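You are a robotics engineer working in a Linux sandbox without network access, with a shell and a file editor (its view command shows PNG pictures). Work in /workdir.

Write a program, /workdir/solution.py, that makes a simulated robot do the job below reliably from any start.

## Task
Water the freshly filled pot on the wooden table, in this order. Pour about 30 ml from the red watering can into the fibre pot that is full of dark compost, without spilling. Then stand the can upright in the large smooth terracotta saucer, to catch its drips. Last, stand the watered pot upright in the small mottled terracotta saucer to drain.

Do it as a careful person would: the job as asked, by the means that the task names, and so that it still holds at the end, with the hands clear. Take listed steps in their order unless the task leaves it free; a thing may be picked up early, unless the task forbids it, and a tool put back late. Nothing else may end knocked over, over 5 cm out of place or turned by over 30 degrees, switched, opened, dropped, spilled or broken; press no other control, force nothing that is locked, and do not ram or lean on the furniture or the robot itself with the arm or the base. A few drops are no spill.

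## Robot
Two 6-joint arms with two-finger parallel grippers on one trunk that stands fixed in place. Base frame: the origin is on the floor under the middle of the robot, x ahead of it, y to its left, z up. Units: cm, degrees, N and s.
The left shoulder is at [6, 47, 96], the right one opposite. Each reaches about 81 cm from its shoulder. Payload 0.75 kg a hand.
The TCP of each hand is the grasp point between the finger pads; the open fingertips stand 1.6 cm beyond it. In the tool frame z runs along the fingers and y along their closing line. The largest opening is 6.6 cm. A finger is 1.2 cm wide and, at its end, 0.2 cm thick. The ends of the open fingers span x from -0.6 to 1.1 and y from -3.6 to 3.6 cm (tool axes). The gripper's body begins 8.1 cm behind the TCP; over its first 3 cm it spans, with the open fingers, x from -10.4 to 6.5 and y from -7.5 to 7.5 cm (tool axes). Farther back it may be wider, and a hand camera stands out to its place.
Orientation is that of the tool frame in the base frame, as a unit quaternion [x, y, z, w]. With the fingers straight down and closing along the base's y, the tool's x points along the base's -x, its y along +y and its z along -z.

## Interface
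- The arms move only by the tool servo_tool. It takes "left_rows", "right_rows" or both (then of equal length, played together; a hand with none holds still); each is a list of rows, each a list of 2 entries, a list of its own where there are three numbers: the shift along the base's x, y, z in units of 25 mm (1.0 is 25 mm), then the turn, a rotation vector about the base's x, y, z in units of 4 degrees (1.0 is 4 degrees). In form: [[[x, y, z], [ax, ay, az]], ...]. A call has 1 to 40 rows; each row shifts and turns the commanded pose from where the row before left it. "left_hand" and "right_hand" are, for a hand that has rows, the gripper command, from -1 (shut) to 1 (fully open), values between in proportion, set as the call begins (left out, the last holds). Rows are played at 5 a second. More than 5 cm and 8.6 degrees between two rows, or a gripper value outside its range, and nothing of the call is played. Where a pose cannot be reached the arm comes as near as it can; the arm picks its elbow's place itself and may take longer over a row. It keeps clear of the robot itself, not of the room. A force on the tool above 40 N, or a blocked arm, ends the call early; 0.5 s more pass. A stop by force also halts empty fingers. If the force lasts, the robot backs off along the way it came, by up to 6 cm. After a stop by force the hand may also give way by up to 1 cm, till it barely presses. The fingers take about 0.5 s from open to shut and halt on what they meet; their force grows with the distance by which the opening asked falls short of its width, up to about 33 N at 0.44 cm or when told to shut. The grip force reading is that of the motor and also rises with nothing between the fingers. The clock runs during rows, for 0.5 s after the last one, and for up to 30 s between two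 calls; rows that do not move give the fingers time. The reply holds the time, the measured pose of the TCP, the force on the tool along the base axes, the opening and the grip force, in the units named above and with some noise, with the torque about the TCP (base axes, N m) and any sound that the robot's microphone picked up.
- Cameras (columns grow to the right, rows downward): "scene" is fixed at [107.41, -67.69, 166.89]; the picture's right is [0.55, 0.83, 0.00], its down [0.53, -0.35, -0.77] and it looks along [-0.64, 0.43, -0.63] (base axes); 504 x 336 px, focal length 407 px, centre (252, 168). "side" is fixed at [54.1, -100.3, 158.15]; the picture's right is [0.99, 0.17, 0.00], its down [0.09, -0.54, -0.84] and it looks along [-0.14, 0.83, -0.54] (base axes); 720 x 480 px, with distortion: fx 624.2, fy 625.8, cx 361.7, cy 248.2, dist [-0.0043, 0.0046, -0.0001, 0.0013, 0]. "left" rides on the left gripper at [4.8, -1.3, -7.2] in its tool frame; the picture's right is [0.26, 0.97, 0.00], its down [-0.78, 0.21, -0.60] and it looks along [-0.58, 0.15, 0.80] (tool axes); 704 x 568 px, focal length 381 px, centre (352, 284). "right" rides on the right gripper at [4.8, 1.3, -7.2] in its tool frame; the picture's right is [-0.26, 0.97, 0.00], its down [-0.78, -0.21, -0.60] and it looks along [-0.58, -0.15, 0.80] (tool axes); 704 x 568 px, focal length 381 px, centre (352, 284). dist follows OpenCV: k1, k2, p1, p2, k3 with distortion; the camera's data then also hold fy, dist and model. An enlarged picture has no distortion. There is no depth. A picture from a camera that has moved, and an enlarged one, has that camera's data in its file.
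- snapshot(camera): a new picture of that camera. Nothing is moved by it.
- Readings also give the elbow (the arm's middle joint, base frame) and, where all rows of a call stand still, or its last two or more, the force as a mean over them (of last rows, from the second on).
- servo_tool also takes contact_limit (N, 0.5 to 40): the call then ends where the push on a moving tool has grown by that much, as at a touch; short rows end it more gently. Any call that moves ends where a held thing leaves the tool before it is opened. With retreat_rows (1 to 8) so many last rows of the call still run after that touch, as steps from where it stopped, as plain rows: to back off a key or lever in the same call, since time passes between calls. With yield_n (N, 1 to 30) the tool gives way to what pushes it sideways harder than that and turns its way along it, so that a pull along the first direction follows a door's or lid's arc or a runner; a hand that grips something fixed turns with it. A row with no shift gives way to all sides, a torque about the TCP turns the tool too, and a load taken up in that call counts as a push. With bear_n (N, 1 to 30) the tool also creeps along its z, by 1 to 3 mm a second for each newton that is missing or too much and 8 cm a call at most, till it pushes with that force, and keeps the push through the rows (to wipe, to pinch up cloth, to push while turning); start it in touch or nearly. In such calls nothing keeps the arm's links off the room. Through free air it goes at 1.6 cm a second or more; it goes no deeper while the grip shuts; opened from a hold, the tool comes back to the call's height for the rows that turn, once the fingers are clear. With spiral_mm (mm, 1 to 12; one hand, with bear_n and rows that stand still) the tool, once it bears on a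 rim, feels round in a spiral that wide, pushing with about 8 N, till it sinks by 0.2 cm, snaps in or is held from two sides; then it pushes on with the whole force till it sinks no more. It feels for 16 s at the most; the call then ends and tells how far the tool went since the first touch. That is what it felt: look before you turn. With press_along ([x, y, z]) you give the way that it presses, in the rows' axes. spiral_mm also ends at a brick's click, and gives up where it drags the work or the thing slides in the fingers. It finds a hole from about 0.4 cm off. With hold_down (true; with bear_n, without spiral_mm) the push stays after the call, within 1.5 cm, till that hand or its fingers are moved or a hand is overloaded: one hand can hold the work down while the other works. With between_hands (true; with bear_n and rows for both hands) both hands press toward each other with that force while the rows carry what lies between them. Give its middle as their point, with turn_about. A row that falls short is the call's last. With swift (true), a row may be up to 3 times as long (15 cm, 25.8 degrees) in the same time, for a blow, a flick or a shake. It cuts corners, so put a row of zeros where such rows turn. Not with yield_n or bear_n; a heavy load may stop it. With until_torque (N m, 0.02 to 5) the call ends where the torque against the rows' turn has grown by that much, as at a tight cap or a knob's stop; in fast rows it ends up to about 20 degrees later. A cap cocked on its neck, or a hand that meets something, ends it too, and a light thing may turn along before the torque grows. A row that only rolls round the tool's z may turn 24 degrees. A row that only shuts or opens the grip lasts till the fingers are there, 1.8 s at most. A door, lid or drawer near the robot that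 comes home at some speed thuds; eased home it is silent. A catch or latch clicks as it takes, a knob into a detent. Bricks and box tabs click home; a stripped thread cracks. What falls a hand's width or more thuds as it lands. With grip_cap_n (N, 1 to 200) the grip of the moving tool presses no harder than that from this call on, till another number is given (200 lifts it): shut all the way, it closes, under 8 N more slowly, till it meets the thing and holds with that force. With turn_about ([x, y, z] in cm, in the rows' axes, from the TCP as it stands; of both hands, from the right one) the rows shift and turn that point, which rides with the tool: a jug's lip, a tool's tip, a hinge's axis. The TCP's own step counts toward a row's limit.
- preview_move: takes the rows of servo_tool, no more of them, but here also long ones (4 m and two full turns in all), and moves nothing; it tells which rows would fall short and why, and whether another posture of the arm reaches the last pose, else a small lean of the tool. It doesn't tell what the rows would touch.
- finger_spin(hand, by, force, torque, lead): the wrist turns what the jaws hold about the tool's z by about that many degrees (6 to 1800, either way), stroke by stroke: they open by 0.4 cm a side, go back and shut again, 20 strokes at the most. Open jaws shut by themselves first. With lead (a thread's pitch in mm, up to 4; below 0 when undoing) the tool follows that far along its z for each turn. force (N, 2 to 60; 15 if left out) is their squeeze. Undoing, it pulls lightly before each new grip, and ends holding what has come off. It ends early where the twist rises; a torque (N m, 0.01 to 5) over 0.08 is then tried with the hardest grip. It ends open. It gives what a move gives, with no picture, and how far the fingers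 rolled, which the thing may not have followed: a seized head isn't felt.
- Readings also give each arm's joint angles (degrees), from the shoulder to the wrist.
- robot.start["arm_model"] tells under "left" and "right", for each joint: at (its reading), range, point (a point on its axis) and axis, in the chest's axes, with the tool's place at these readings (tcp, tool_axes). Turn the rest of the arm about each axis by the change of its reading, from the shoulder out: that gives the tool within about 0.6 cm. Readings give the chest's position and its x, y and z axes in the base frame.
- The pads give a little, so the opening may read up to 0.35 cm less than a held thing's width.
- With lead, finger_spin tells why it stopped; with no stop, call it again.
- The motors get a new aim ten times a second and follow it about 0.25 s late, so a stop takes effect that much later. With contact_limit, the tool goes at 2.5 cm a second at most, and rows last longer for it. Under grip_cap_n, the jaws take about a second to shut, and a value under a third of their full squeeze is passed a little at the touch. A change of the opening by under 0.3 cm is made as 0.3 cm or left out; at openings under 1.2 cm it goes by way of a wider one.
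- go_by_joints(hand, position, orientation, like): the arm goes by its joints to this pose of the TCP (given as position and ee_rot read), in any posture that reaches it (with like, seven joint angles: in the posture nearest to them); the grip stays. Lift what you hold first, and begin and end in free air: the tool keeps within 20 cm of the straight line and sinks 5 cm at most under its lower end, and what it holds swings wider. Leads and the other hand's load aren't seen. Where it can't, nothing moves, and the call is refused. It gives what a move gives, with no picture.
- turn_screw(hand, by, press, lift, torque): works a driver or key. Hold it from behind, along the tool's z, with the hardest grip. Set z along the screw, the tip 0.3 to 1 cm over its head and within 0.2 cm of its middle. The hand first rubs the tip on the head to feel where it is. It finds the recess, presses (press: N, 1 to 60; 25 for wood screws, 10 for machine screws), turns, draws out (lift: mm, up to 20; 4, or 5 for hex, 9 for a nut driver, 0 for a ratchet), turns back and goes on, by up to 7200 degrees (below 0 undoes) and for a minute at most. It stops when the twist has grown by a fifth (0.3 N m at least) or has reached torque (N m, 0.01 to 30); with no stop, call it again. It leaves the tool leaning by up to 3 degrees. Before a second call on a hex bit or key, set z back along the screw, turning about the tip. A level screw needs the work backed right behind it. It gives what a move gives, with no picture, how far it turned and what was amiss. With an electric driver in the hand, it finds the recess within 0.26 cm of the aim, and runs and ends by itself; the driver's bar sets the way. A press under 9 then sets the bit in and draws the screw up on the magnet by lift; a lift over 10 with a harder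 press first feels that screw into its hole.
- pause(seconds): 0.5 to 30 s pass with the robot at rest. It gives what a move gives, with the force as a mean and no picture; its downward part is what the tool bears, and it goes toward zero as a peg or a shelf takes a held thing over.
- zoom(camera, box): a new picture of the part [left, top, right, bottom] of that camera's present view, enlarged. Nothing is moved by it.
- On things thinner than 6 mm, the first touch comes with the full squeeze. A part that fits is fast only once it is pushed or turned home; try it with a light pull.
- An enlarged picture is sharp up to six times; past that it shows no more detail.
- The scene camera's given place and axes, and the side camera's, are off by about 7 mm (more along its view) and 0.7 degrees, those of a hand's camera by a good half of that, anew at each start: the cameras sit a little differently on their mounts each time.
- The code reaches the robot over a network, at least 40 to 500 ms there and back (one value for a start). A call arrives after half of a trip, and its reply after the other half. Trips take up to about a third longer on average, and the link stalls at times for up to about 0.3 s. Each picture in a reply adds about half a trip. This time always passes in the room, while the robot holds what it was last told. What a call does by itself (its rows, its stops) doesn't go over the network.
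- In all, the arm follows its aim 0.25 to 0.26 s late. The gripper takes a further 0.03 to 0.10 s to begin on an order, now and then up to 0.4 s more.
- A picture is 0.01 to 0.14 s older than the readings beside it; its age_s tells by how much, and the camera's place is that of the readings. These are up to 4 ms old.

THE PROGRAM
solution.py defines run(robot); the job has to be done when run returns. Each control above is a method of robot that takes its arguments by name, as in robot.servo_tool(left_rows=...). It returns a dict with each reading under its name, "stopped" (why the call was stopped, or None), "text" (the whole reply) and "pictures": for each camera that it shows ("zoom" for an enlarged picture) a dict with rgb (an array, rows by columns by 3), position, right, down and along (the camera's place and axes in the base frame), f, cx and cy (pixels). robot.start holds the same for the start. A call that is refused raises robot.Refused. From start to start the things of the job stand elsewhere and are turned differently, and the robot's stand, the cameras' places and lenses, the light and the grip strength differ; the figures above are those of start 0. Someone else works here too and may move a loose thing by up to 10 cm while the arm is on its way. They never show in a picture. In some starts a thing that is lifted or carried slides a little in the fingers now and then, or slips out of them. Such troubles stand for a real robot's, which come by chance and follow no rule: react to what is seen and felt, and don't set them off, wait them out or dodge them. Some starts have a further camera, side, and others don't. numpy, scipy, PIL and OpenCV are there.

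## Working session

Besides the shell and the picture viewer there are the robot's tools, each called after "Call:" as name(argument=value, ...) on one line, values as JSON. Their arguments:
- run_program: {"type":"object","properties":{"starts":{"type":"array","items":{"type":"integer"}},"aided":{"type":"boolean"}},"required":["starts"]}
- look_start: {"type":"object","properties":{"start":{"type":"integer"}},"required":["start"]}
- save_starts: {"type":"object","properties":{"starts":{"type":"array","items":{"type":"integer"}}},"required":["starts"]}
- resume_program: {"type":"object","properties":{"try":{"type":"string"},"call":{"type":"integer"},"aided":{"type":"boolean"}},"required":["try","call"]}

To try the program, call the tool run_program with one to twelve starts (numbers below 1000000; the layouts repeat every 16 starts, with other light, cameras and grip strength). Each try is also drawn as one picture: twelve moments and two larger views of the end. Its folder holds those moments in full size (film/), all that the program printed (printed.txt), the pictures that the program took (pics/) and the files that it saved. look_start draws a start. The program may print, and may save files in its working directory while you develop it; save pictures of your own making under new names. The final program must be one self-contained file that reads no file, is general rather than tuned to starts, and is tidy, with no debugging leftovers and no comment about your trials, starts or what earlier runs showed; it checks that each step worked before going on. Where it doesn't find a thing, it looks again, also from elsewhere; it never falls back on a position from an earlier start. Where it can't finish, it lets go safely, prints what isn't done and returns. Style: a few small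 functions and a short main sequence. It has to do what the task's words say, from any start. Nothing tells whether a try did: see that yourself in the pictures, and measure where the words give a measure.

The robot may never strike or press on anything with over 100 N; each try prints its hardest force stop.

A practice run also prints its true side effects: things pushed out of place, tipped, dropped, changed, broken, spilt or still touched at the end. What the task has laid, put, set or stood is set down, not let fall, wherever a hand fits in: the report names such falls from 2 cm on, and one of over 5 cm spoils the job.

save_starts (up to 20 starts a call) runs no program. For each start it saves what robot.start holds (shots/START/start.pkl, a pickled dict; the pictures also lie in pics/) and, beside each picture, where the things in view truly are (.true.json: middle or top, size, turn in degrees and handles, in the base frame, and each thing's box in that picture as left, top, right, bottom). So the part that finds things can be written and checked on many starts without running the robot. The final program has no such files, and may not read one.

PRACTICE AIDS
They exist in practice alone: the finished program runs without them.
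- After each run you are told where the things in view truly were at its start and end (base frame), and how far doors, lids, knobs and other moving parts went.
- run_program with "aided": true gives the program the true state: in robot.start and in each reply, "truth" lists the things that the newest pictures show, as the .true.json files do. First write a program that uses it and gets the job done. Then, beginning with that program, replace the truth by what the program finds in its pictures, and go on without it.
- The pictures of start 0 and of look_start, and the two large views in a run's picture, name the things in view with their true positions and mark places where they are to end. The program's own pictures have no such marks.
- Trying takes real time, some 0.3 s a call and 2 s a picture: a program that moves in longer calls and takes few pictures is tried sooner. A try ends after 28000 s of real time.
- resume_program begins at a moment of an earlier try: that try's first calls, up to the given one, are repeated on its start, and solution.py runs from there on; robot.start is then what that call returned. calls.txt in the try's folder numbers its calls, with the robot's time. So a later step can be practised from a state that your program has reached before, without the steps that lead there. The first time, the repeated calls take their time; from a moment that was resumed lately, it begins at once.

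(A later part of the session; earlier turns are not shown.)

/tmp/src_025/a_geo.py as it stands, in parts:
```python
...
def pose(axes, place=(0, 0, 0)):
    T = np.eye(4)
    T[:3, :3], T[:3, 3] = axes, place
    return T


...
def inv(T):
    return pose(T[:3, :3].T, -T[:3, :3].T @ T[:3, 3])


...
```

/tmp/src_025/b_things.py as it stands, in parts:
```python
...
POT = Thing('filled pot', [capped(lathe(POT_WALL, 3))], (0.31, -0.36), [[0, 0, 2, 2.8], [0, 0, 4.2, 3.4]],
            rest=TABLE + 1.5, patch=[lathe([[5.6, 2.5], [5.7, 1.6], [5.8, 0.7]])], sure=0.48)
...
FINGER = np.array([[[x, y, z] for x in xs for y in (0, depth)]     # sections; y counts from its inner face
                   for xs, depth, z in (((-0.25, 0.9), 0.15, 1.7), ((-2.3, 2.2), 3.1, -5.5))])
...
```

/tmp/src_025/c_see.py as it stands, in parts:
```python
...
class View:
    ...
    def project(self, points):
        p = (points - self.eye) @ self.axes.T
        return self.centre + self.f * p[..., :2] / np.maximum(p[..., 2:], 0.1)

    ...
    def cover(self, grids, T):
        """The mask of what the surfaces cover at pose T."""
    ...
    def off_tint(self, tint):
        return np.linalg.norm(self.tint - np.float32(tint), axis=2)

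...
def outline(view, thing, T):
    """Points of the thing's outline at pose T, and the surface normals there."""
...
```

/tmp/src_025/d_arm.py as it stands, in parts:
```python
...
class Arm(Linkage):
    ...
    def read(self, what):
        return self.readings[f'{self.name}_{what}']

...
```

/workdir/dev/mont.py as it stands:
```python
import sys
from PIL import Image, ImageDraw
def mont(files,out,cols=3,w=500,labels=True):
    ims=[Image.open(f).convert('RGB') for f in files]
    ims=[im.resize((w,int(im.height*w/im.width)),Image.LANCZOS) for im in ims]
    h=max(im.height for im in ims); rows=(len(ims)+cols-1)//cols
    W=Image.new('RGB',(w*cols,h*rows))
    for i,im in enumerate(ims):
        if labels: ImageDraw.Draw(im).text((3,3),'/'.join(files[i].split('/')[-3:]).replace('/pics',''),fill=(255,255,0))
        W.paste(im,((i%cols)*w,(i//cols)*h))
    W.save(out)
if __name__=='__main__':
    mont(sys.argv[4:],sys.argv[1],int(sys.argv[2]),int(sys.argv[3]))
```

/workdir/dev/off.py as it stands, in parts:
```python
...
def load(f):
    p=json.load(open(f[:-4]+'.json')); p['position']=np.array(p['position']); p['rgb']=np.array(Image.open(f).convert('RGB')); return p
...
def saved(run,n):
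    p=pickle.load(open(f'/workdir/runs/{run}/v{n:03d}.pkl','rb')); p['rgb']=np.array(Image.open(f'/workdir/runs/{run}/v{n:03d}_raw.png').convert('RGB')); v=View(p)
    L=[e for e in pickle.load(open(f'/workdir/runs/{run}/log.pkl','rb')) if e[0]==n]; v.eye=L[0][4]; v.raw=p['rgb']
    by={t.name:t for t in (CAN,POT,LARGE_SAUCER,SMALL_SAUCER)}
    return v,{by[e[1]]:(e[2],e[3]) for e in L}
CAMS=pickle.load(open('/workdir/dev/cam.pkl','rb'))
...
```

```bash
cd /workdir && for s in 118 112 3 9 13 10; do echo == $s; sed -n '/ pick /,$p' runs/026_start$s/log.txt | cut -c1-170 | head -24 | grep -v " d [0-9]$" ; done; sed -n 1,22p runs/026_start9/arm.txt | cut -c1-50,170-330; cat runs/026_start9/calls.txt | sed -n 40,60p | cut -c1-250
```

```text
== 118
  34.6 pick width 4.66 force 7.8 tool in thing [-0.35  0.33  3.36] ypr [149.7  49.9 179.1] bias [ 0.    0.   -0.82] ypr [-0.   4.7 -1. ] mount [-0.12  0.09 -0.18] 1.00
  34.6 find small saucer [64.49 18.57] 0 [0.97, 0.32, 0.32, 0.54, 0.81, 0.63]
  34.6 plan_seat [64.49 18.57 85.61] ypr [29.9  0.   0. ] q [-36.  28.  87.  48.  33. -71.]
  40.3   see#32 filled  [54.24 21.8  87.5 ] ypr [29.8  1.  14.7] [0.29, 0.5, 0.26, 0.17, 0.36, 0.53, 0.11, 0.09, 0.16, 0.29, 0.44, 0.18, 0.18, 0.13] off 5.5 d 114
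  40.3   see#33 filled  [57.7  21.18 87.73] ypr [30.1  3.2 -2.5] [0.41, 0.59, 0.18, 0.2, 0.25, 0.33, 0.26, 0.24, 0.62, 0.29, 0.26, 0.21, 0.22, 0.18] off 3.0 d 139
tilt 0 4.66 8.0
  46.3   see#35 filled  [55.68 19.81 87.86] ypr [30.1 14.8  5.7] [0.4, 0.53, 0.22, 0.19, 0.35, 0.38, 0.3, 0.17, 0.17, 0.44, 0.46, 0.3, 0.2, 0.18] off 2.8 d 112
  46.3   see#36 filled  [57.39 20.77 88.51] ypr [29.9 14.2  5.1] [0.69, 0.68] off 2.4 d 139
tilt 15 4.66 8.1
  51.5   see#38 filled  [55.98 19.86 89.03] ypr [31.8 24.9 18.3] [0.39, 0.39, 0.17, 0.2, 0.38, 0.4, 0.29, 0.3, 0.19, 0.18, 0.33, 0.22, 0.24, 0.32] off 1.7 d 112
  51.5   see#39 filled  [56.94 21.04 88.59] ypr [32.  25.2 12.5] [0.66, 0.21, 0.19, 0.23, 0.22, 0.34, 0.18, 0.69] off 2.7 d 139
tilt 28 4.66 8.1
  51.5   see#40 filled  [60.51 19.14 89.94] ypr [30.1 14.9  5.6] [0.29, 0.0, 0.0, 0.92] off 3.7 d 13
  58.5   see#41 filled  [54.55 20.58 85.59] ypr [30.1 -7.  -6.9] [0.2, 0.5, 0.27, 0.15, 0.18, 0.2, 0.26, 0.18, 0.2, 0.31, 0.48, 0.0, 0.3, 0.17] off 6.4 d 115
  58.5   see#42 filled  [57.84 19.13 88.29] ypr [30.8 -7.8 -8.2] [0.22, 0.57, 0.32, 0.2, 0.34, 0.3, 0.26, 0.27, 0.5, 0.23, 0.28, 0.21, 0.23, 0.19] off 2.0 d 137
tilt -15 4.66 8.2
  64.2   see#44 filled  [54.11 21.97 87.06] ypr [30.1 -0.2 12.8] [0.18, 0.53, 0.25, 0.1, 0.31, 0.55, 0.17, 0.14, 0.2, 0.47, 0.4, 0.13, 0.27, 0.18] off 6.1 d 115
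  64.2   see#45 filled  [57.67 19.09 89.12] ypr [29.8  2.9 -1.7] [0.38, 0.53, 0.23, 0.15, 0.28, 0.28, 0.26, 0.22, 0.51, 0.25, 0.27, 0.27, 0.2, 0.21] off 1.1 d 137
tilt 0 4.66 7.9
  92.9 set_down [59.65  1.48 85.68] ypr [-0.1  4.7 -1. ]
== 112
  39.8 pick width 4.25 force 22.2 tool in thing [0.17 0.07 3.76] ypr [178.5  49.2 178.3] bias [0.   0.   0.44] ypr [-0.  -0.5  1.9] mount [ 0.1  -0.09  0.56] 0.84
  39.8 find small saucer [59.27 28.03] 0 [1.0, 0.36, 0.98, 0.33, 0.83, 0.94]
  39.8 plan_seat [59.27 28.03 85.61] ypr [15.2  0.   0. ] q [-37.  20. 100.  61.  46. -90.]
  48.3   see#32 filled  [52.84 28.96 86.25] ypr [14.9  0.2 -5.8] [0.28, 0.42, 0.2, 0.51, 0.38, 0.31, 0.36, 0.32, 0.2, 0.18, 0.27, 0.42, 0.19, 0.36] off 5.6 d 120
  48.3   see#33 filled  [53.87 25.94 92.09] ypr [15.6 -5.2 -6.9] [0.52, 0.23, 0.27, 0.45, 0.65, 0.34, 0.2, 0.36, 0.62, 0.58, 0.47, 0.62, 0.21, 0.52] off 1.2 d 90
tilt 0 4.25 22.3
  48.3   see#34 filled  [61.36 28.78 96.22] ypr [15.2 -1.5 -3.4] [0.0, 0.0, 0.0, 0.0, 0.0, 0.0, 0.0, 0.0, 0.0, 0.0, 0.43, 0.0, 0.0, 0.0] off 9.7 d 16
  54.6   see#35 filled  [53.88 25.78 90.34] ypr [14.8 16.  -4.4] [0.32, 0.28, 0.25, 0.45, 0.29, 0.36, 0.3, 0.32, 0.31, 0.27, 0.38, 0.36, 0.31, 0.32] off 1.5 d 116
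  54.6   see#36 filled  [52.17 26.89 88.91] ypr [16.2 16.8 -3.4] [0.41, 0.37, 0.17, 0.48, 0.51, 0.3, 0.22, 0.28, 0.48, 0.0, 0.5, 0.49, 0.29, 0.49] off 2.4 d 91
tilt 15 4.25 22.2
  54.6   see#37 filled  [53.56 25.43 86.21] ypr [15.5 -0.1  1.2] [0.36, 0.0, 0.55, 0.0, 0.0, 0.0, 0.0, 0.0, 0.0, 0.0, 0.0, 0.0, 0.0, 0.0] off 5.0 d 11
  61.1   see#38 filled  [52.56 26.62 93.74] ypr [16.1 17.5 12.6] [0.31, 0.32, 0.32, 0.39, 0.35, 0.29, 0.24, 0.34, 0.31, 0.41, 0.3, 0.46, 0.31, 0.35] off 2.6 d 114
  61.1   see#39 filled  [44.26 30.43 92.17] ypr [17.  24.9  5.7] [0.42, 0.0, 0.0, 0.26, 0.48, 0.35, 0.0, 0.28, 0.42, 0.24, 0.37, 0.37, 0.48, 0.3] off 9.0 d 85
tilt 28 4.25 22.3
  61.1   see#40 filled  [58.35 28.26 91.59] ypr [15.8  8.9  6.4] [0.31, 0.78] off 7.0 d 14
  69.3   see#41 filled  [53.54 29.93 86.  ] ypr [ 14.8 -15.   -3.6] [0.26, 0.48, 0.13, 0.48, 0.28, 0.43, 0.35, 0.37, 0.26, 0.26, 0.35, 0.34, 0.15, 0.23] off 6.0 d 120
  69.3   see#42 filled  [53.98 24.26 91.44] ypr [ 14.7 -16.3  -2.9] [0.33, 0.5, 0.28, 0.43, 0.56, 0.52, 0.3, 0.53, 0.44, 0.56, 0.38, 0.31, 0.54, 0.33] off 2.3 d 91
tilt -15 4.25 22.0
  75.9   see#44 filled  [52.78 28.92 86.09] ypr [15.9  0.6 -5.5] [0.29, 0.52, 0.12, 0.47, 0.26, 0.24, 0.4, 0.31, 0.27, 0.23, 0.21, 0.37, 0.11, 0.31] off 5.4 d 120
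  75.9   see#45 filled  [53.03 27.64 89.16] ypr [15.3 -4.1 -2.7] [0.61, 0.24, 0.37, 0.31, 0.68] off 2.2 d 91
tilt 0 4.25 22.2
  75.9   see#46 filled  [59.37 27.75 95.03] ypr [ 15.4   0.2 -10.3] [0.35, 0.38, 0.41, 0.0, 0.0, 0.0, 0.47, 0.0, 0.0, 0.0, 0.51, 0.0, 0.0, 0.0] off 7.5 d 14
 102.2 set_down [58.75  9.56 86.94] ypr [ 0.2 -0.5  1.9]
== 3
  27.7 pick width 4.9 force 8.1 tool in thing [0.03 0.   3.79] ypr [178.9  50.2 178.8] bias [0.  0.  0.4] ypr [0.  0.9 0.8] mount [ 0.22 -0.02 -0.05] 0.99
  27.7 find small saucer [61.28 24.86] 0 [0.32, 1.0, 0.27, 0.96, 0.14]
  27.7 plan_seat [61.28 24.86 85.61] ypr [-0.1  0.   0. ] q [-33.  18. 102.  60.  30. -78.]
  35.5   see#32 filled  [54.73 28.16 87.99] ypr [-0.   1.1 -2.6] [0.35, 0.62, 0.21, 0.24, 0.2, 0.31, 0.64, 0.24, 0.32, 0.3, 0.31, 0.32, 0.17, 0.23] off 4.3 d 147
  35.5   see#33 filled  [53.68 24.64 86.99] ypr [0.  0.1 0.2] [0.68, 0.75] off 4.0 d 86
tilt 0 4.9 7.8
  39.3   see#35 filled  [53.7  25.73 89.7 ] ypr [ 0.6 15.6 -1.9] [0.58, 0.59, 0.23, 0.26, 0.25, 0.31, 0.32, 0.24, 0.55, 0.31, 0.31, 0.35, 0.24, 0.23] off 1.8 d 144
  39.3   see#36 filled  [53.42 24.85 90.15] ypr [ 0.6 17.  -0.7] [0.65, 0.62] off 1.3 d 84
tilt 15 4.9 8.7
  43.4   see#38 filled  [52.81 24.18 90.94] ypr [ 0.5 27.3 -1.1] [0.59, 0.58, 0.24, 0.17, 0.19, 0.32, 0.2, 0.26, 0.55, 0.26, 0.18, 0.18, 0.16, 0.2] off 1.1 d 142
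  43.4   see#39 filled  [53.74 24.94 94.08] ypr [ 0.3 29.6 -5.2] [0.71, 0.26] off 2.7 d 81
tilt 28 4.9 7.8
  43.4   see#40 filled  [58.04 25.29 91.7 ] ypr [ 0.2 11.6  2. ] [0.31, 0.87] off 4.4 d 13
  49.2   see#41 filled  [55.42 24.43 90.79] ypr [ -0.3 -11.1  -0.9] [0.35, 0.57, 0.21, 0.34, 0.29, 0.29, 0.56, 0.3, 0.21, 0.23, 0.33, 0.29, 0.23, 0.26] off 1.0 d 142
  49.2   see#42 filled  [54.51 24.68 86.88] ypr [  0.1 -10.5  -0.3] [0.67, 0.66, 0.2, 0.07, 0.4, 0.29, 0.15, 0.67, 0.14, 0.2, 0.69, 0.24, 0.67, 0.67] off 4.5 d 86
tilt -15 4.62 8.5
  49.2   see#43 filled  [60.34 25.17 93.87] ypr [ -0.1 -23.4   2.1] [0.0, 0.44, 0.27, 0.0, 0.0, 0.0, 0.39, 0.0, 0.44, 0.0, 0.0, 0.0, 0.0, 0.0] off 4.9 d 14
  55.0   see#44 filled  [55.11 28.13 88.78] ypr [-0.7  5.9 -3.4] [0.79, 0.78] off 4.1 d 146
  55.0   see#45 filled  [54.39 24.6  88.67] ypr [-0.1  4.8 -1.8] [0.52, 0.55, 0.2, 0.14, 0.49, 0.48, 0.25, 0.5, 0.24, 0.24, 0.55, 0.41, 0.58, 0.57] off 2.4 d 85
tilt 0 4.48 7.9
  55.0   see#46 filled  [61.23 26.04 93.43] ypr [-0. -3. -1.] [0.34, 0.35, 0.37, 0.0, 0.35, 0.33, 0.33, 0.0, 0.3, 0.0, 0.25, 0.2, 0.0, 0.0] off 6.6 d 15
  78.6 set_down [58.94  5.04 86.9 ] ypr [-0.1  0.9  0.8]
== 9
  33.0 pick width 3.52 force 29.2 tool in thing [-0.13  0.08  3.4 ] ypr [164.3  49.9 179.1] bias [0.   0.   0.31] ypr [ 0.  -1.  -0.3] mount [-0.12  0.37 -0.82] 1.00
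  33.0 find small saucer [52.98 18.03] 0 [0.98, 0.38, 0.96, 0.36, 0.86, 0.73]
  33.0 plan_seat [52.98 18.03 85.61] ypr [15.1  0.   0. ] q [-49.  15. 109.  68.  40. -98.]
Setback: the filled pot is not in the hand.
Done force 200
  56.4 watch [-30.  37.  39. -41.  90. -60.] eye [-8. 10. 17.]
  66.0 watch [ -47.   27.   43.    7.   67. -153.] eye [-6.  3. 24.]
  71.9 find filled pot [53.08  0.56] 0 [0.31, 0.0, 0.32, 0.49, 0.36, 0.0, 0.33, 0.17, 0.0, 0.0, 0.51, 0.13]
  71.9 plan_grasp [-0.39  0.1   3.6 ] ypr [165.  48. 180.] q [-61.  21.  83.  46.  48. -69.]
  74.8   see#38 filled  [54.25 -1.77 84.25] ypr [0.1 2.2 7.1] [0.27, 0.25, 0.28, 0.21, 0.23, 0.23, 0.22, 0.17, 0.33, 0.23, 0.2, 0.2, 0.26, 0.18] off 3.4 d 23
  74.8 pick FAILS the filled pot does not show where it should
Setback: the filled pot does not show where it should.
Done force 200
  94.2 watch [ -49.    9.   61.   -9.   62. -109.] eye [-19.   5.  29.]
 105.2 watch [ -50.   34.   39.    6.   67. -149.] eye [-8. -2. 19.]
 111.0 find filled pot [53.08  0.56] 0 [0.3, 0.09, 0.26, 0.55, 0.35, 0.0, 0.38, 0.19, 0.54, 0.16, 0.29, 0.53, 0.24, 0.35]
 111.0 plan_grasp [-0.39  0.1   3.6 ] ypr [165.  48. 180.] q [ -61.   21.   83. -134.  -48.  111.]
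 117.7   see#45 filled  [55.83  1.56 82.99] ypr [ 0.1  4.3 -0.3] [0.23, 0.29, 0.24, 0.17, 0.23, 0.28, 0.15, 0.2, 0.26, 0.19, 0.08, 0.24, 0.14, 0.25] off 4.6 d 25
 117.7 pick FAILS the filled pot does not show where it should
Setback: the filled pot does not show where it should.
Done force 200
 142.4 watch [-68.  30.  42.  50.  91.  83.] eye [-17.   6.  23.]
 155.1 watch [ -52.   29.   51. -162.  -60.   12.] eye [-7.  0. 19.]
 163.0 find filled pot [53.08  0.56] 0 [0.33, 0.0, 0.45, 0.36, 0.0, 0.37, 0.19, 0.56, 0.27, 0.0, 0.61, 0.0, 0.0]
== 13
  37.0 pick width 4.42 force 16.1 tool in thing [-0.39 -0.18  3.71] ypr [164.2  50.  179.3] bias [0.   0.   0.03] ypr [-0.   4.3 -6.2] mount [0.17 0.17 0.71] 0.97
  37.0 find small saucer [60.02 23.7 ] 0 [0.91, 0.5, 0.92, 0.3, 0.9, 0.85]
  37.0 plan_seat [60.02 23.7  85.61] ypr [29.6  0.   0. ] q [-38.  21.  98.  57.  40. -95.]
  43.5   see#32 filled  [51.06 22.16 88.88] ypr [29.6  4.1 -6.9] [0.34, 0.35, 0.35, 0.2, 0.37, 0.36, 0.18, 0.17, 0.17, 0.26, 0.29, 0.18, 0.19, 0.28] off 3.4 d 111
  43.5   see#33 filled  [52.18 21.98 85.34] ypr [29.2 -1.3  1.2] [0.61, 0.53, 0.24, 0.1, 0.47, 0.4, 0.21, 0.22, 0.27, 0.46, 0.57, 0.52, 0.57, 0.58] off 5.5 d 89
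tilt 0 4.42 15.5
  43.5   see#34 filled  [56.2  23.08 92.87] ypr [29.6  5.2 -8.4] [0.0, 0.0, 0.0, 0.0, 0.0, 0.0, 0.0, 0.0, 0.0, 0.0, 0.23, 0.0, 0.0, 0.0] off 3.3 d 11
  49.6   see#35 filled  [50.57 25.08 86.77] ypr [28.2 16.   0.1] [0.38, 0.4, 0.21, 0.2, 0.33, 0.3, 0.22, 0.17, 0.19, 0.18, 0.3, 0.3, 0.12, 0.14] off 5.3 d 113
  49.6   see#36 filled  [51.6  20.09 87.32] ypr [ 26.6  29.2 -14.8] [0.41, 0.6, 0.15, 0.16, 0.49, 0.42, 0.26, 0.24, 0.33, 0.33, 0.46, 0.32, 0.54, 0.55] off 4.4 d 89
tilt 15 4.42 15.9
  56.0   see#38 filled  [49.51 24.82 87.83] ypr [28.5 35.1  6.6] [0.42, 0.38, 0.17, 0.2, 0.31, 0.3, 0.28, 0.29, 0.12, 0.2, 0.4, 0.28, 0.3, 0.23] off 4.9 d 113
  56.0   see#39 filled  [51.16 20.25 85.56] ypr [ 28.   31.2 -11.5] [0.41, 0.0, 0.0, 0.2, 0.0, 0.37, 0.0, 0.27, 0.18, 0.31, 0.0, 0.33, 0.0, 0.48] off 5.9 d 90
tilt 28 4.42 15.3
  56.0   see#40 filled  [57.29 24.   90.89] ypr [28.1 14.  -0.3] [0.27, 0.81] off 5.3 d 13
  63.6   see#41 filled  [53.37 22.97 88.96] ypr [ 31.2 -11.1  -9.9] [0.28, 0.34, 0.27, 0.2, 0.24, 0.2, 0.17, 0.1, 0.21, 0.31, 0.26, 0.19, 0.14, 0.31] off 2.3 d 109
  63.6   see#42 filled  [52.53 20.75 83.15] ypr [ 32.6 -17.6  -7.9] [0.57, 0.5, 0.15, 0.14, 0.35, 0.24, 0.17, 0.17, 0.33, 0.53, 0.56, 0.48, 0.59, 0.26] off 8.2 d 91
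tilt -15 4.4 15.6
  70.8   see#44 filled  [50.99 25.35 86.25] ypr [30.1  1.4 -4.2] [0.31, 0.39, 0.25, 0.21, 0.38, 0.35, 0.19, 0.18, 0.19, 0.26, 0.27, 0.34, 0.21, 0.28] off 5.9 d 113
  70.8   see#45 filled  [52.23 21.73 85.28] ypr [30.1 -1.8  0.7] [0.64, 0.65, 0.05, 0.09, 0.44, 0.43, 0.17, 0.19, 0.21, 0.37, 0.6, 0.51, 0.55, 0.49] off 5.7 d 89
tilt 0 4.4 15.6
  70.8   see#46 filled  [58.46 24.36 91.67] ypr [30.2 -2.  -5.2] [0.0, 0.38, 0.39, 0.26, 0.0, 0.32, 0.33, 0.0, 0.32, 0.0, 0.27, 0.29, 0.0, 0.0] off 4.8 d 13
  99.1 set_down [58.85  5.82 86.53] ypr [-0.4  4.3 -6.2]
== 10
  40.5 pick width 4.64 force 15.7 tool in thing [-0.28  0.16  3.64] ypr [163.9  49.1 178.7] bias [0.   0.   0.34] ypr [0.  0.4 0.6] mount [0. 0. 0.] 0.60
  40.5 find small saucer [60.06 23.76] 0 [1.0, 0.55, 0.32, 0.89, 0.15]
  40.5 plan_seat [60.06 23.76 85.61] ypr [29.9  0.   0. ] q [-41.  24.  93.  57.  48. -89.]
  47.6   see#32 filled  [54.61 23.83 90.29] ypr [ 29.1 -14.    7.2] [0.33, 0.3, 0.14, 0.14, 0.24, 0.31, 0.36, 0.22, 0.19, 0.31, 0.16, 0.22, 0.36, 0.16] off 1.8 d 113
  47.6   see#33 filled  [53.85 22.9  88.58] ypr [29.7  0.2 -2.5] [0.23, 0.67, 0.22, 0.22, 0.38, 0.22, 0.61, 0.34, 0.17, 0.24, 0.28, 0.34, 0.32, 0.64] off 2.5 d 141
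tilt 0 4.6 15.6
  55.0   see#35 filled  [54.41 22.56 91.66] ypr [32.  20.4 15.7] [0.22, 0.25, 0.35, 0.38, 0.32, 0.23, 0.31, 0.2, 0.17, 0.21, 0.23, 0.29, 0.37, 0.28] off 1.4 d 112
  55.0   see#36 filled  [53.23 24.07 88.07] ypr [30.8 15.1  0.7] [0.28, 0.62, 0.24, 0.28, 0.22, 0.21, 0.29, 0.26, 0.62, 0.62, 0.24, 0.34, 0.23, 0.62] off 3.8 d 142
tilt 15 4.6 15.3
  62.0   see#38 filled  [53.93 24.09 90.27] ypr [31.4 21.9 16.6] [0.31, 0.31, 0.31, 0.38, 0.37, 0.36, 0.2, 0.19, 0.21, 0.15, 0.27, 0.24, 0.19, 0.28] off 3.0 d 114
  62.0   see#39 filled  [52.65 25.17 87.73] ypr [32.8 29.4  4. ] [0.22, 0.24, 0.11, 0.23, 0.14, 0.26, 0.24, 0.22, 0.18, 0.46, 0.57, 0.3, 0.12, 0.45] off 5.0 d 144
tilt 28 4.6 14.8
  62.0   see#40 filled  [57.67 24.01 91.38] ypr [30.1 10.4  7.3] [0.37, 0.82] off 5.6 d 14
  70.6   see#41 filled  [54.1  21.16 89.48] ypr [ 29.1 -11.1  -9.1] [0.34, 0.47, 0.15, 0.16, 0.3, 0.37, 0.33, 0.18, 0.21, 0.36, 0.17, 0.22, 0.15, 0.19] off 2.2 d 114
  70.6   see#42 filled  [54.89 24.62 87.28] ypr [ 29.9 -11.8  -6.4] [0.27, 0.7] off 4.3 d 143
tilt -15 4.6 15.5
  76.9   see#44 filled  [53.3  19.03 93.07] ypr [29.6 -2.7  1.8] [0.3, 0.25, 0.23, 0.13, 0.35, 0.3, 0.2, 0.19, 0.19, 0.22, 0.25, 0.29, 0.31, 0.12] off 3.9 d 111
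  76.9   see#45 filled  [54.12 24.79 87.49] ypr [29.9  0.9 -3.8] [0.26, 0.69, 0.26, 0.24, 0.26, 0.22, 0.22, 0.3, 0.67, 0.56, 0.31, 0.27, 0.23, 0.67] off 4.3 d 143
tilt 0 4.58 15.6
 108.8 set_down [60.3   6.04 86.84] ypr [-0.1  0.4  0.6]
  15.6 l 6 q [-60.   30.2  78.2  53.6  43.9 -75.9]0.04  0.01 -0.03] w 6.6 F [-10.8, 16.5, 0.1] {}
  18.2 l 5 q [-56.9  37.4  70.4  49.4  42.5 -70.7]1 -0.01  0.08] w 6.6 F [-12.6, 18.5, 0.1] {}
  21.0 l 7 q [-56.9  37.4  70.4  49.4  42.5 -70.7]   0.05 -0.01] w 6.6 F [-10.5, 14.5, 0.9] {'left_hand': 1.0}
  23.1 l 6 q [-54.1  46.6  61.4  50.1  40.1 -69.2].01 0.   0.1 ] w 6.6 F [-13.6, 20.0, 2.3] {}
  24.3 l 1 q [-54.1  46.6  61.4  50.1  40.1 -69.2]-0.04  0.24] fk [0.01 0.01 0.05] w 6.6 F [1.2, -3.5, 4.7] {}
  25.5 l 1 q [-54.1  46.6  61.4  50.1  40.1 -69.2] 0.18 -0.27] fk [-0.01  0.05 -0.04] w 6.6 F [2.8, -4.7, 3.8] {}
  26.6 l 1 q [-54.1  46.6  61.4  50.1  40.1 -69.2] 0.18 -0.3 ] fk [ 0.01  0.05 -0.  ] w 6.6 F [-9.5, 13.0, 0.8] {}
  29.6 l 7 q [-54.1  46.6  61.4  50.1  40.1 -69.2] 0.15 -0.25] fk [0.   0.04 0.03] w 3.64 F [-9.9, 12.5, 2.1] {'left_hand': -1, 'grip_cap_n': 200}
  31.3 l 4 q [-54.   46.4  61.8  50.2  40.  -69.4].03 0.09] fk [-0.    0.01 -0.03] w 3.64 F [13.8, -21.0, -6.4] {'weight_share': 1}
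  33.0 l 4 q [-54.   43.9  59.   45.8  43.6 -63.4] 0.18 -0.03] fk [-0.02  0.05  0.02] w 3.52 F [-0.8, 2.4, -9.5] {}
  37.5 l 12 q [-49.   15.2 108.6  67.6  39.7 -97.6  0.09 -0.03] fk [-0.03  0.03 -0.03] w 3.48 F [10.4, -14.2, -4.1] {}
  38.6 l 1 q [-49.   15.2 108.6  67.6  39.7 -97.6] 0.11 -0.03] fk [-0.    0.01  0.03] w 3.48 F [10.1, -14.1, -4.2] {}
  42.0 l 7 q [-49.   15.2 108.6  67.6  39.7 -97.6] 0.19 -0.02] fk [0.   0.03 0.02] w 6.6 F [6.2, -8.7, -5.3] {'left_hand': 1.0, 'grip_cap_n': 200}
  45.3 l 12 q [-61.3  -1.6 111.9  55.9  55.8 -88.7  0.1  -0.24] fk [0.04 0.02 0.01] w 6.6 F [1.9, 0.6, -8.5] {}
  47.6 l 7 q [-61.3  -1.6 111.9  55.9  55.8 -88.7] 0.06 -0.11] fk [-0.01  0.04 -0.03] w 6.6 F [0.4, -4.7, -6.4] {'left_hand': 1}
  79.5 l 7 q [-60.7  21.5  82.8  45.6  48.1 -68.8]0.05 -0.01 -0.01] w 6.6 F [-0.6, 0.6, 4.2] {'left_hand': 1.0, 'grip_cap_n': 200}
  82.8 l 12 q [-69.9   7.7  84.3  42.9  63.2 -66.4-0.02  0.02  0.02] w 6.6 F [1.2, 0.4, -9.7] {}
  85.0 l 7 q [-69.9   7.7  84.3  42.9  63.2 -66.4].05 0.04 0.02] w 6.6 F [2.1, -2.4, -7.0] {'left_hand': 1}
 123.1 l 7 q [ -60.7   21.5   82.8 -134.4  -48.1   fk [0.03 0.03 0.05] w 6.6 F [-0.4, 3.1, 1.8] {'left_hand': 1.0, 'grip_cap_n': 200}
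 126.4 l 12 q [ -69.9    7.7   84.3 -137.1  -63.2 ] fk [-0.02  0.03 -0.07] w 6.6 F [1.3, 0.1, -10.3] {}
 128.6 l 7 q [ -69.9    7.7   84.3 -137.1  -63.2   [0.03 0.02 0.04] w 6.6 F [2.2, -0.6, -7.5] {'left_hand': 1}
 174.4 l 7 q [ -60.7   21.5   82.8 -134.4  -48.1   fk [ 0.05  0.07 -0.06] w 6.6 F [0.0, 1.1, 2.8] {'left_hand': 1.0, 'grip_cap_n': 200}
40 33.4 s snapshot
41 33.8 s zoom
42 34.0 s zoom
43 37.5 s servo_tool
44 38.6 s servo_tool
45 39.8 s pause
46 42.0 s servo_tool
47 45.3 s servo_tool
48 47.6 s servo_tool
49 48.9 s go_by_joints
50 50.1 s go_by_joints
51 51.4 s go_by_joints
52 51.5 s snapshot
53 51.9 s snapshot
54 52.3 s zoom
55 52.7 s zoom
56 55.0 s go_by_joints
57 56.4 s go_by_joints
58 56.5 s snapshot
59 58.0 s go_by_joints
60 59.3 s go_by_joints
```

View /workdir/runs/026_start9/film.png

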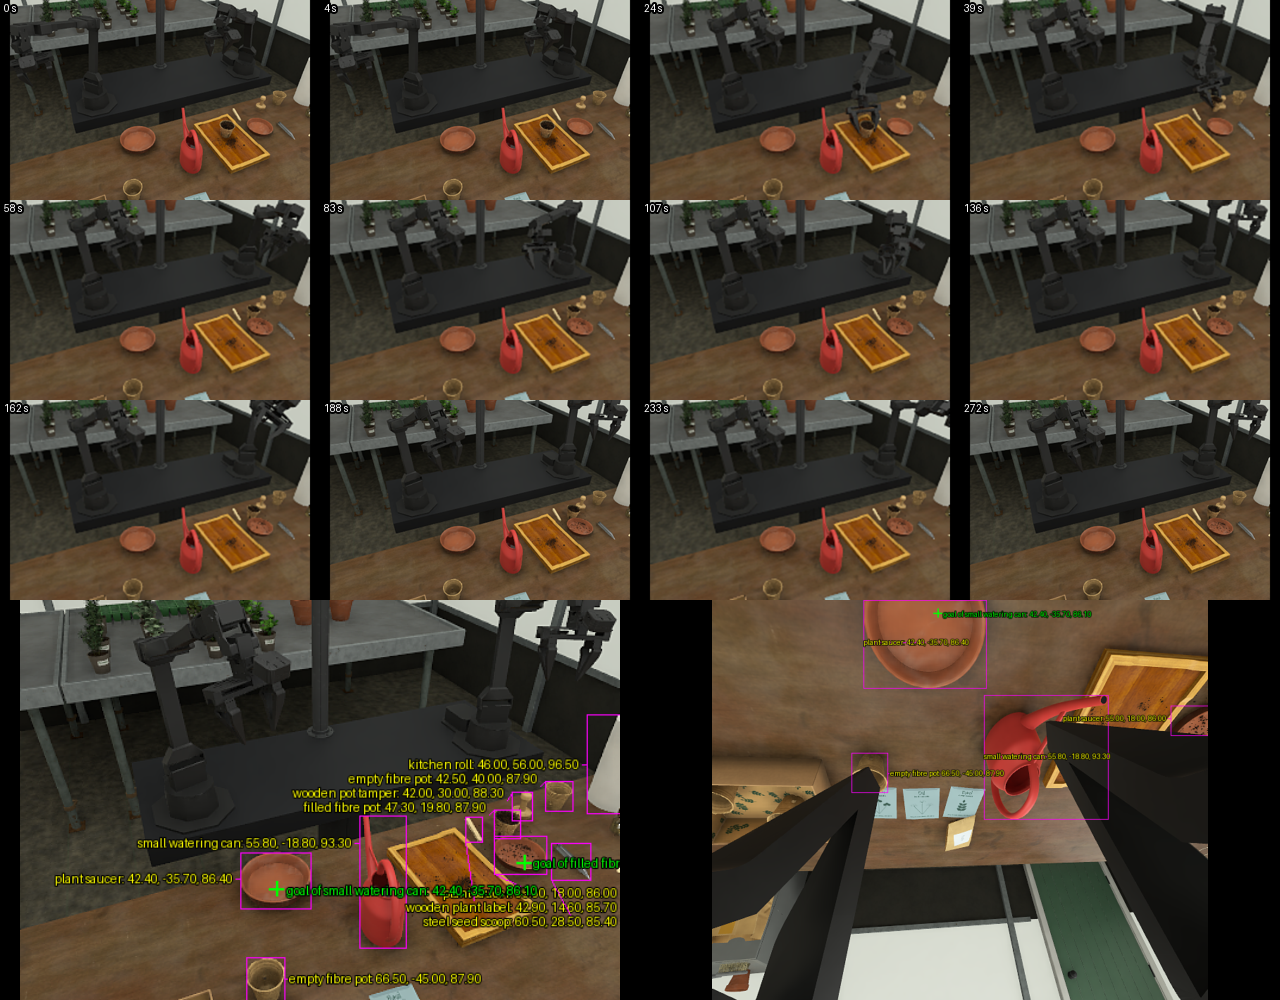

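```bash
cd /workdir && python3 dev/mont.py my/a.png 5 330 $(for s in 118 3 13 112; do for n in 34 37 40 43 46; do echo runs/026_start$s/v0${n}_raw.png; done; done)
```

```text
(no output)
```

View /workdir/my/a.png

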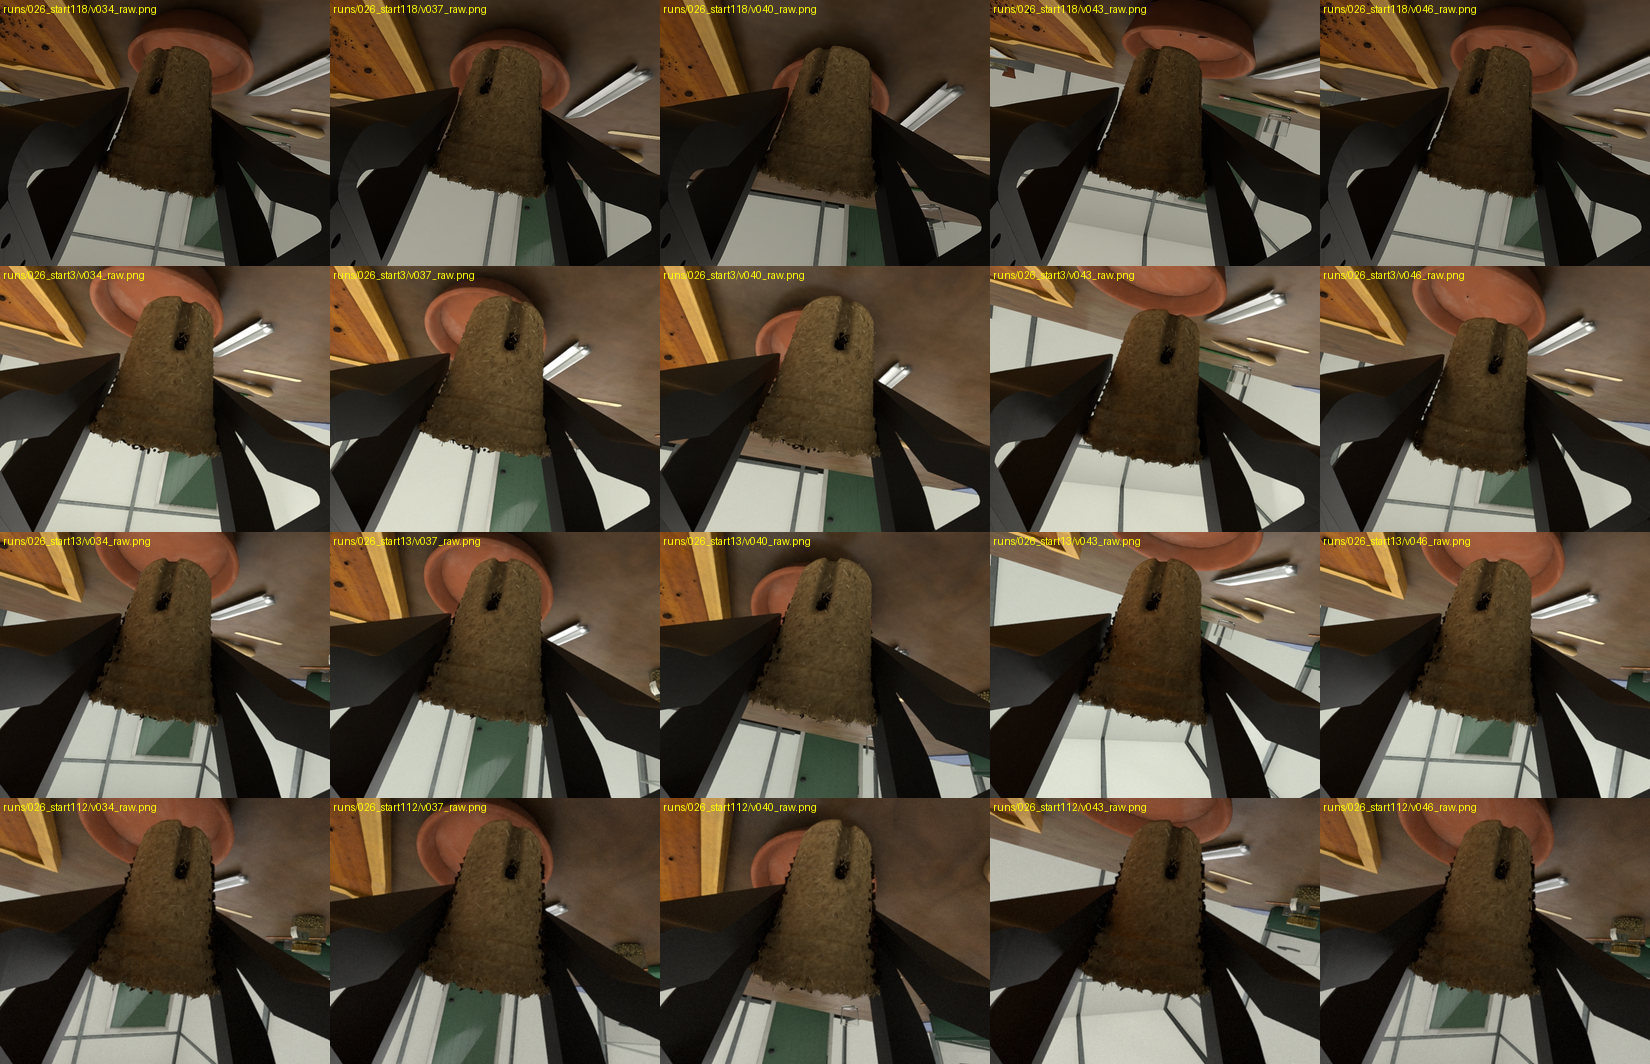

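```bash
cd /workdir && cat > dev/inhand.py <<'E'
exec(open('/workdir/dev/off.py').read())
import re,os
def cases():
    for r in sorted(glob.glob('runs/02[4-9]*')+glob.glob('runs/03*')):
        run=os.path.basename(r)
        if not os.path.exists(r+'/log.txt'): continue
        L=open(r+'/log.txt').read().split('\n')
        for i,l in enumerate(L):
            m=re.search(r'pick width (\S+) force (\S+) tool in thing \[(.*?)\] ypr \[(.*?)\]',l)
            if not m or float(m[1])<4.5: continue
            H=pose(Rotation.from_euler('ZYX',np.array(m[4].split(),float),degrees=True).as_matrix(),np.array(m[3].split(),float))
            n=next((int(re.search(r'see#(\d+)',k)[1]) for k in L[i:] if 'see#' in k and 'small' in k),None)
            for n in ([34,43,46] if run.startswith('026') else [n] if n else []):
                v,d=saved(run,n); p=pickle.load(open(f'{r}/v{n:03d}.pkl','rb'))
                tool=pose(v.axes.T,np.array(p['position']))@inv(CAMS['left'])
                v.hidden=v.cover([(FINGER+[0,float(m[1])/2,0])*[1,s,1] for s in (1,-1)],tool)>0
                yield f'{run[:3]}_{run[9:]}_{n}',v,tool,inv(H)
E
cat > dev/t31.py <<'E'
exec(open('/workdir/dev/inhand.py').read())
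ims=[]
for name,v,tool,hold in cases():
    T=tool@hold; core=cv2.erode(v.cover(POT.grids,T),np.ones((61,61)))>0
    tint=np.median(v.tint[core],0); d=cv2.GaussianBlur(v.off_tint(tint),(0,0),2)
    im=np.uint8(np.clip(d*600,0,255)); im=cv2.cvtColor(im,cv2.COLOR_GRAY2BGR); im[v.hidden,0]=160
    X,o=outline(v,POT,T)
    for a in v.project(X): cv2.circle(im,tuple(a.astype(int)),2,(0,0,255),-1)
    cv2.imwrite(f'/tmp/{name}.png',im); ims.append(f'/tmp/{name}.png')
open('/tmp/ims','w').write(' '.join(ims))
E
python3 dev/t31.py; python3 dev/mont.py my/a.png 7 260 $(cat /tmp/ims)
```

```text
(no output)
```

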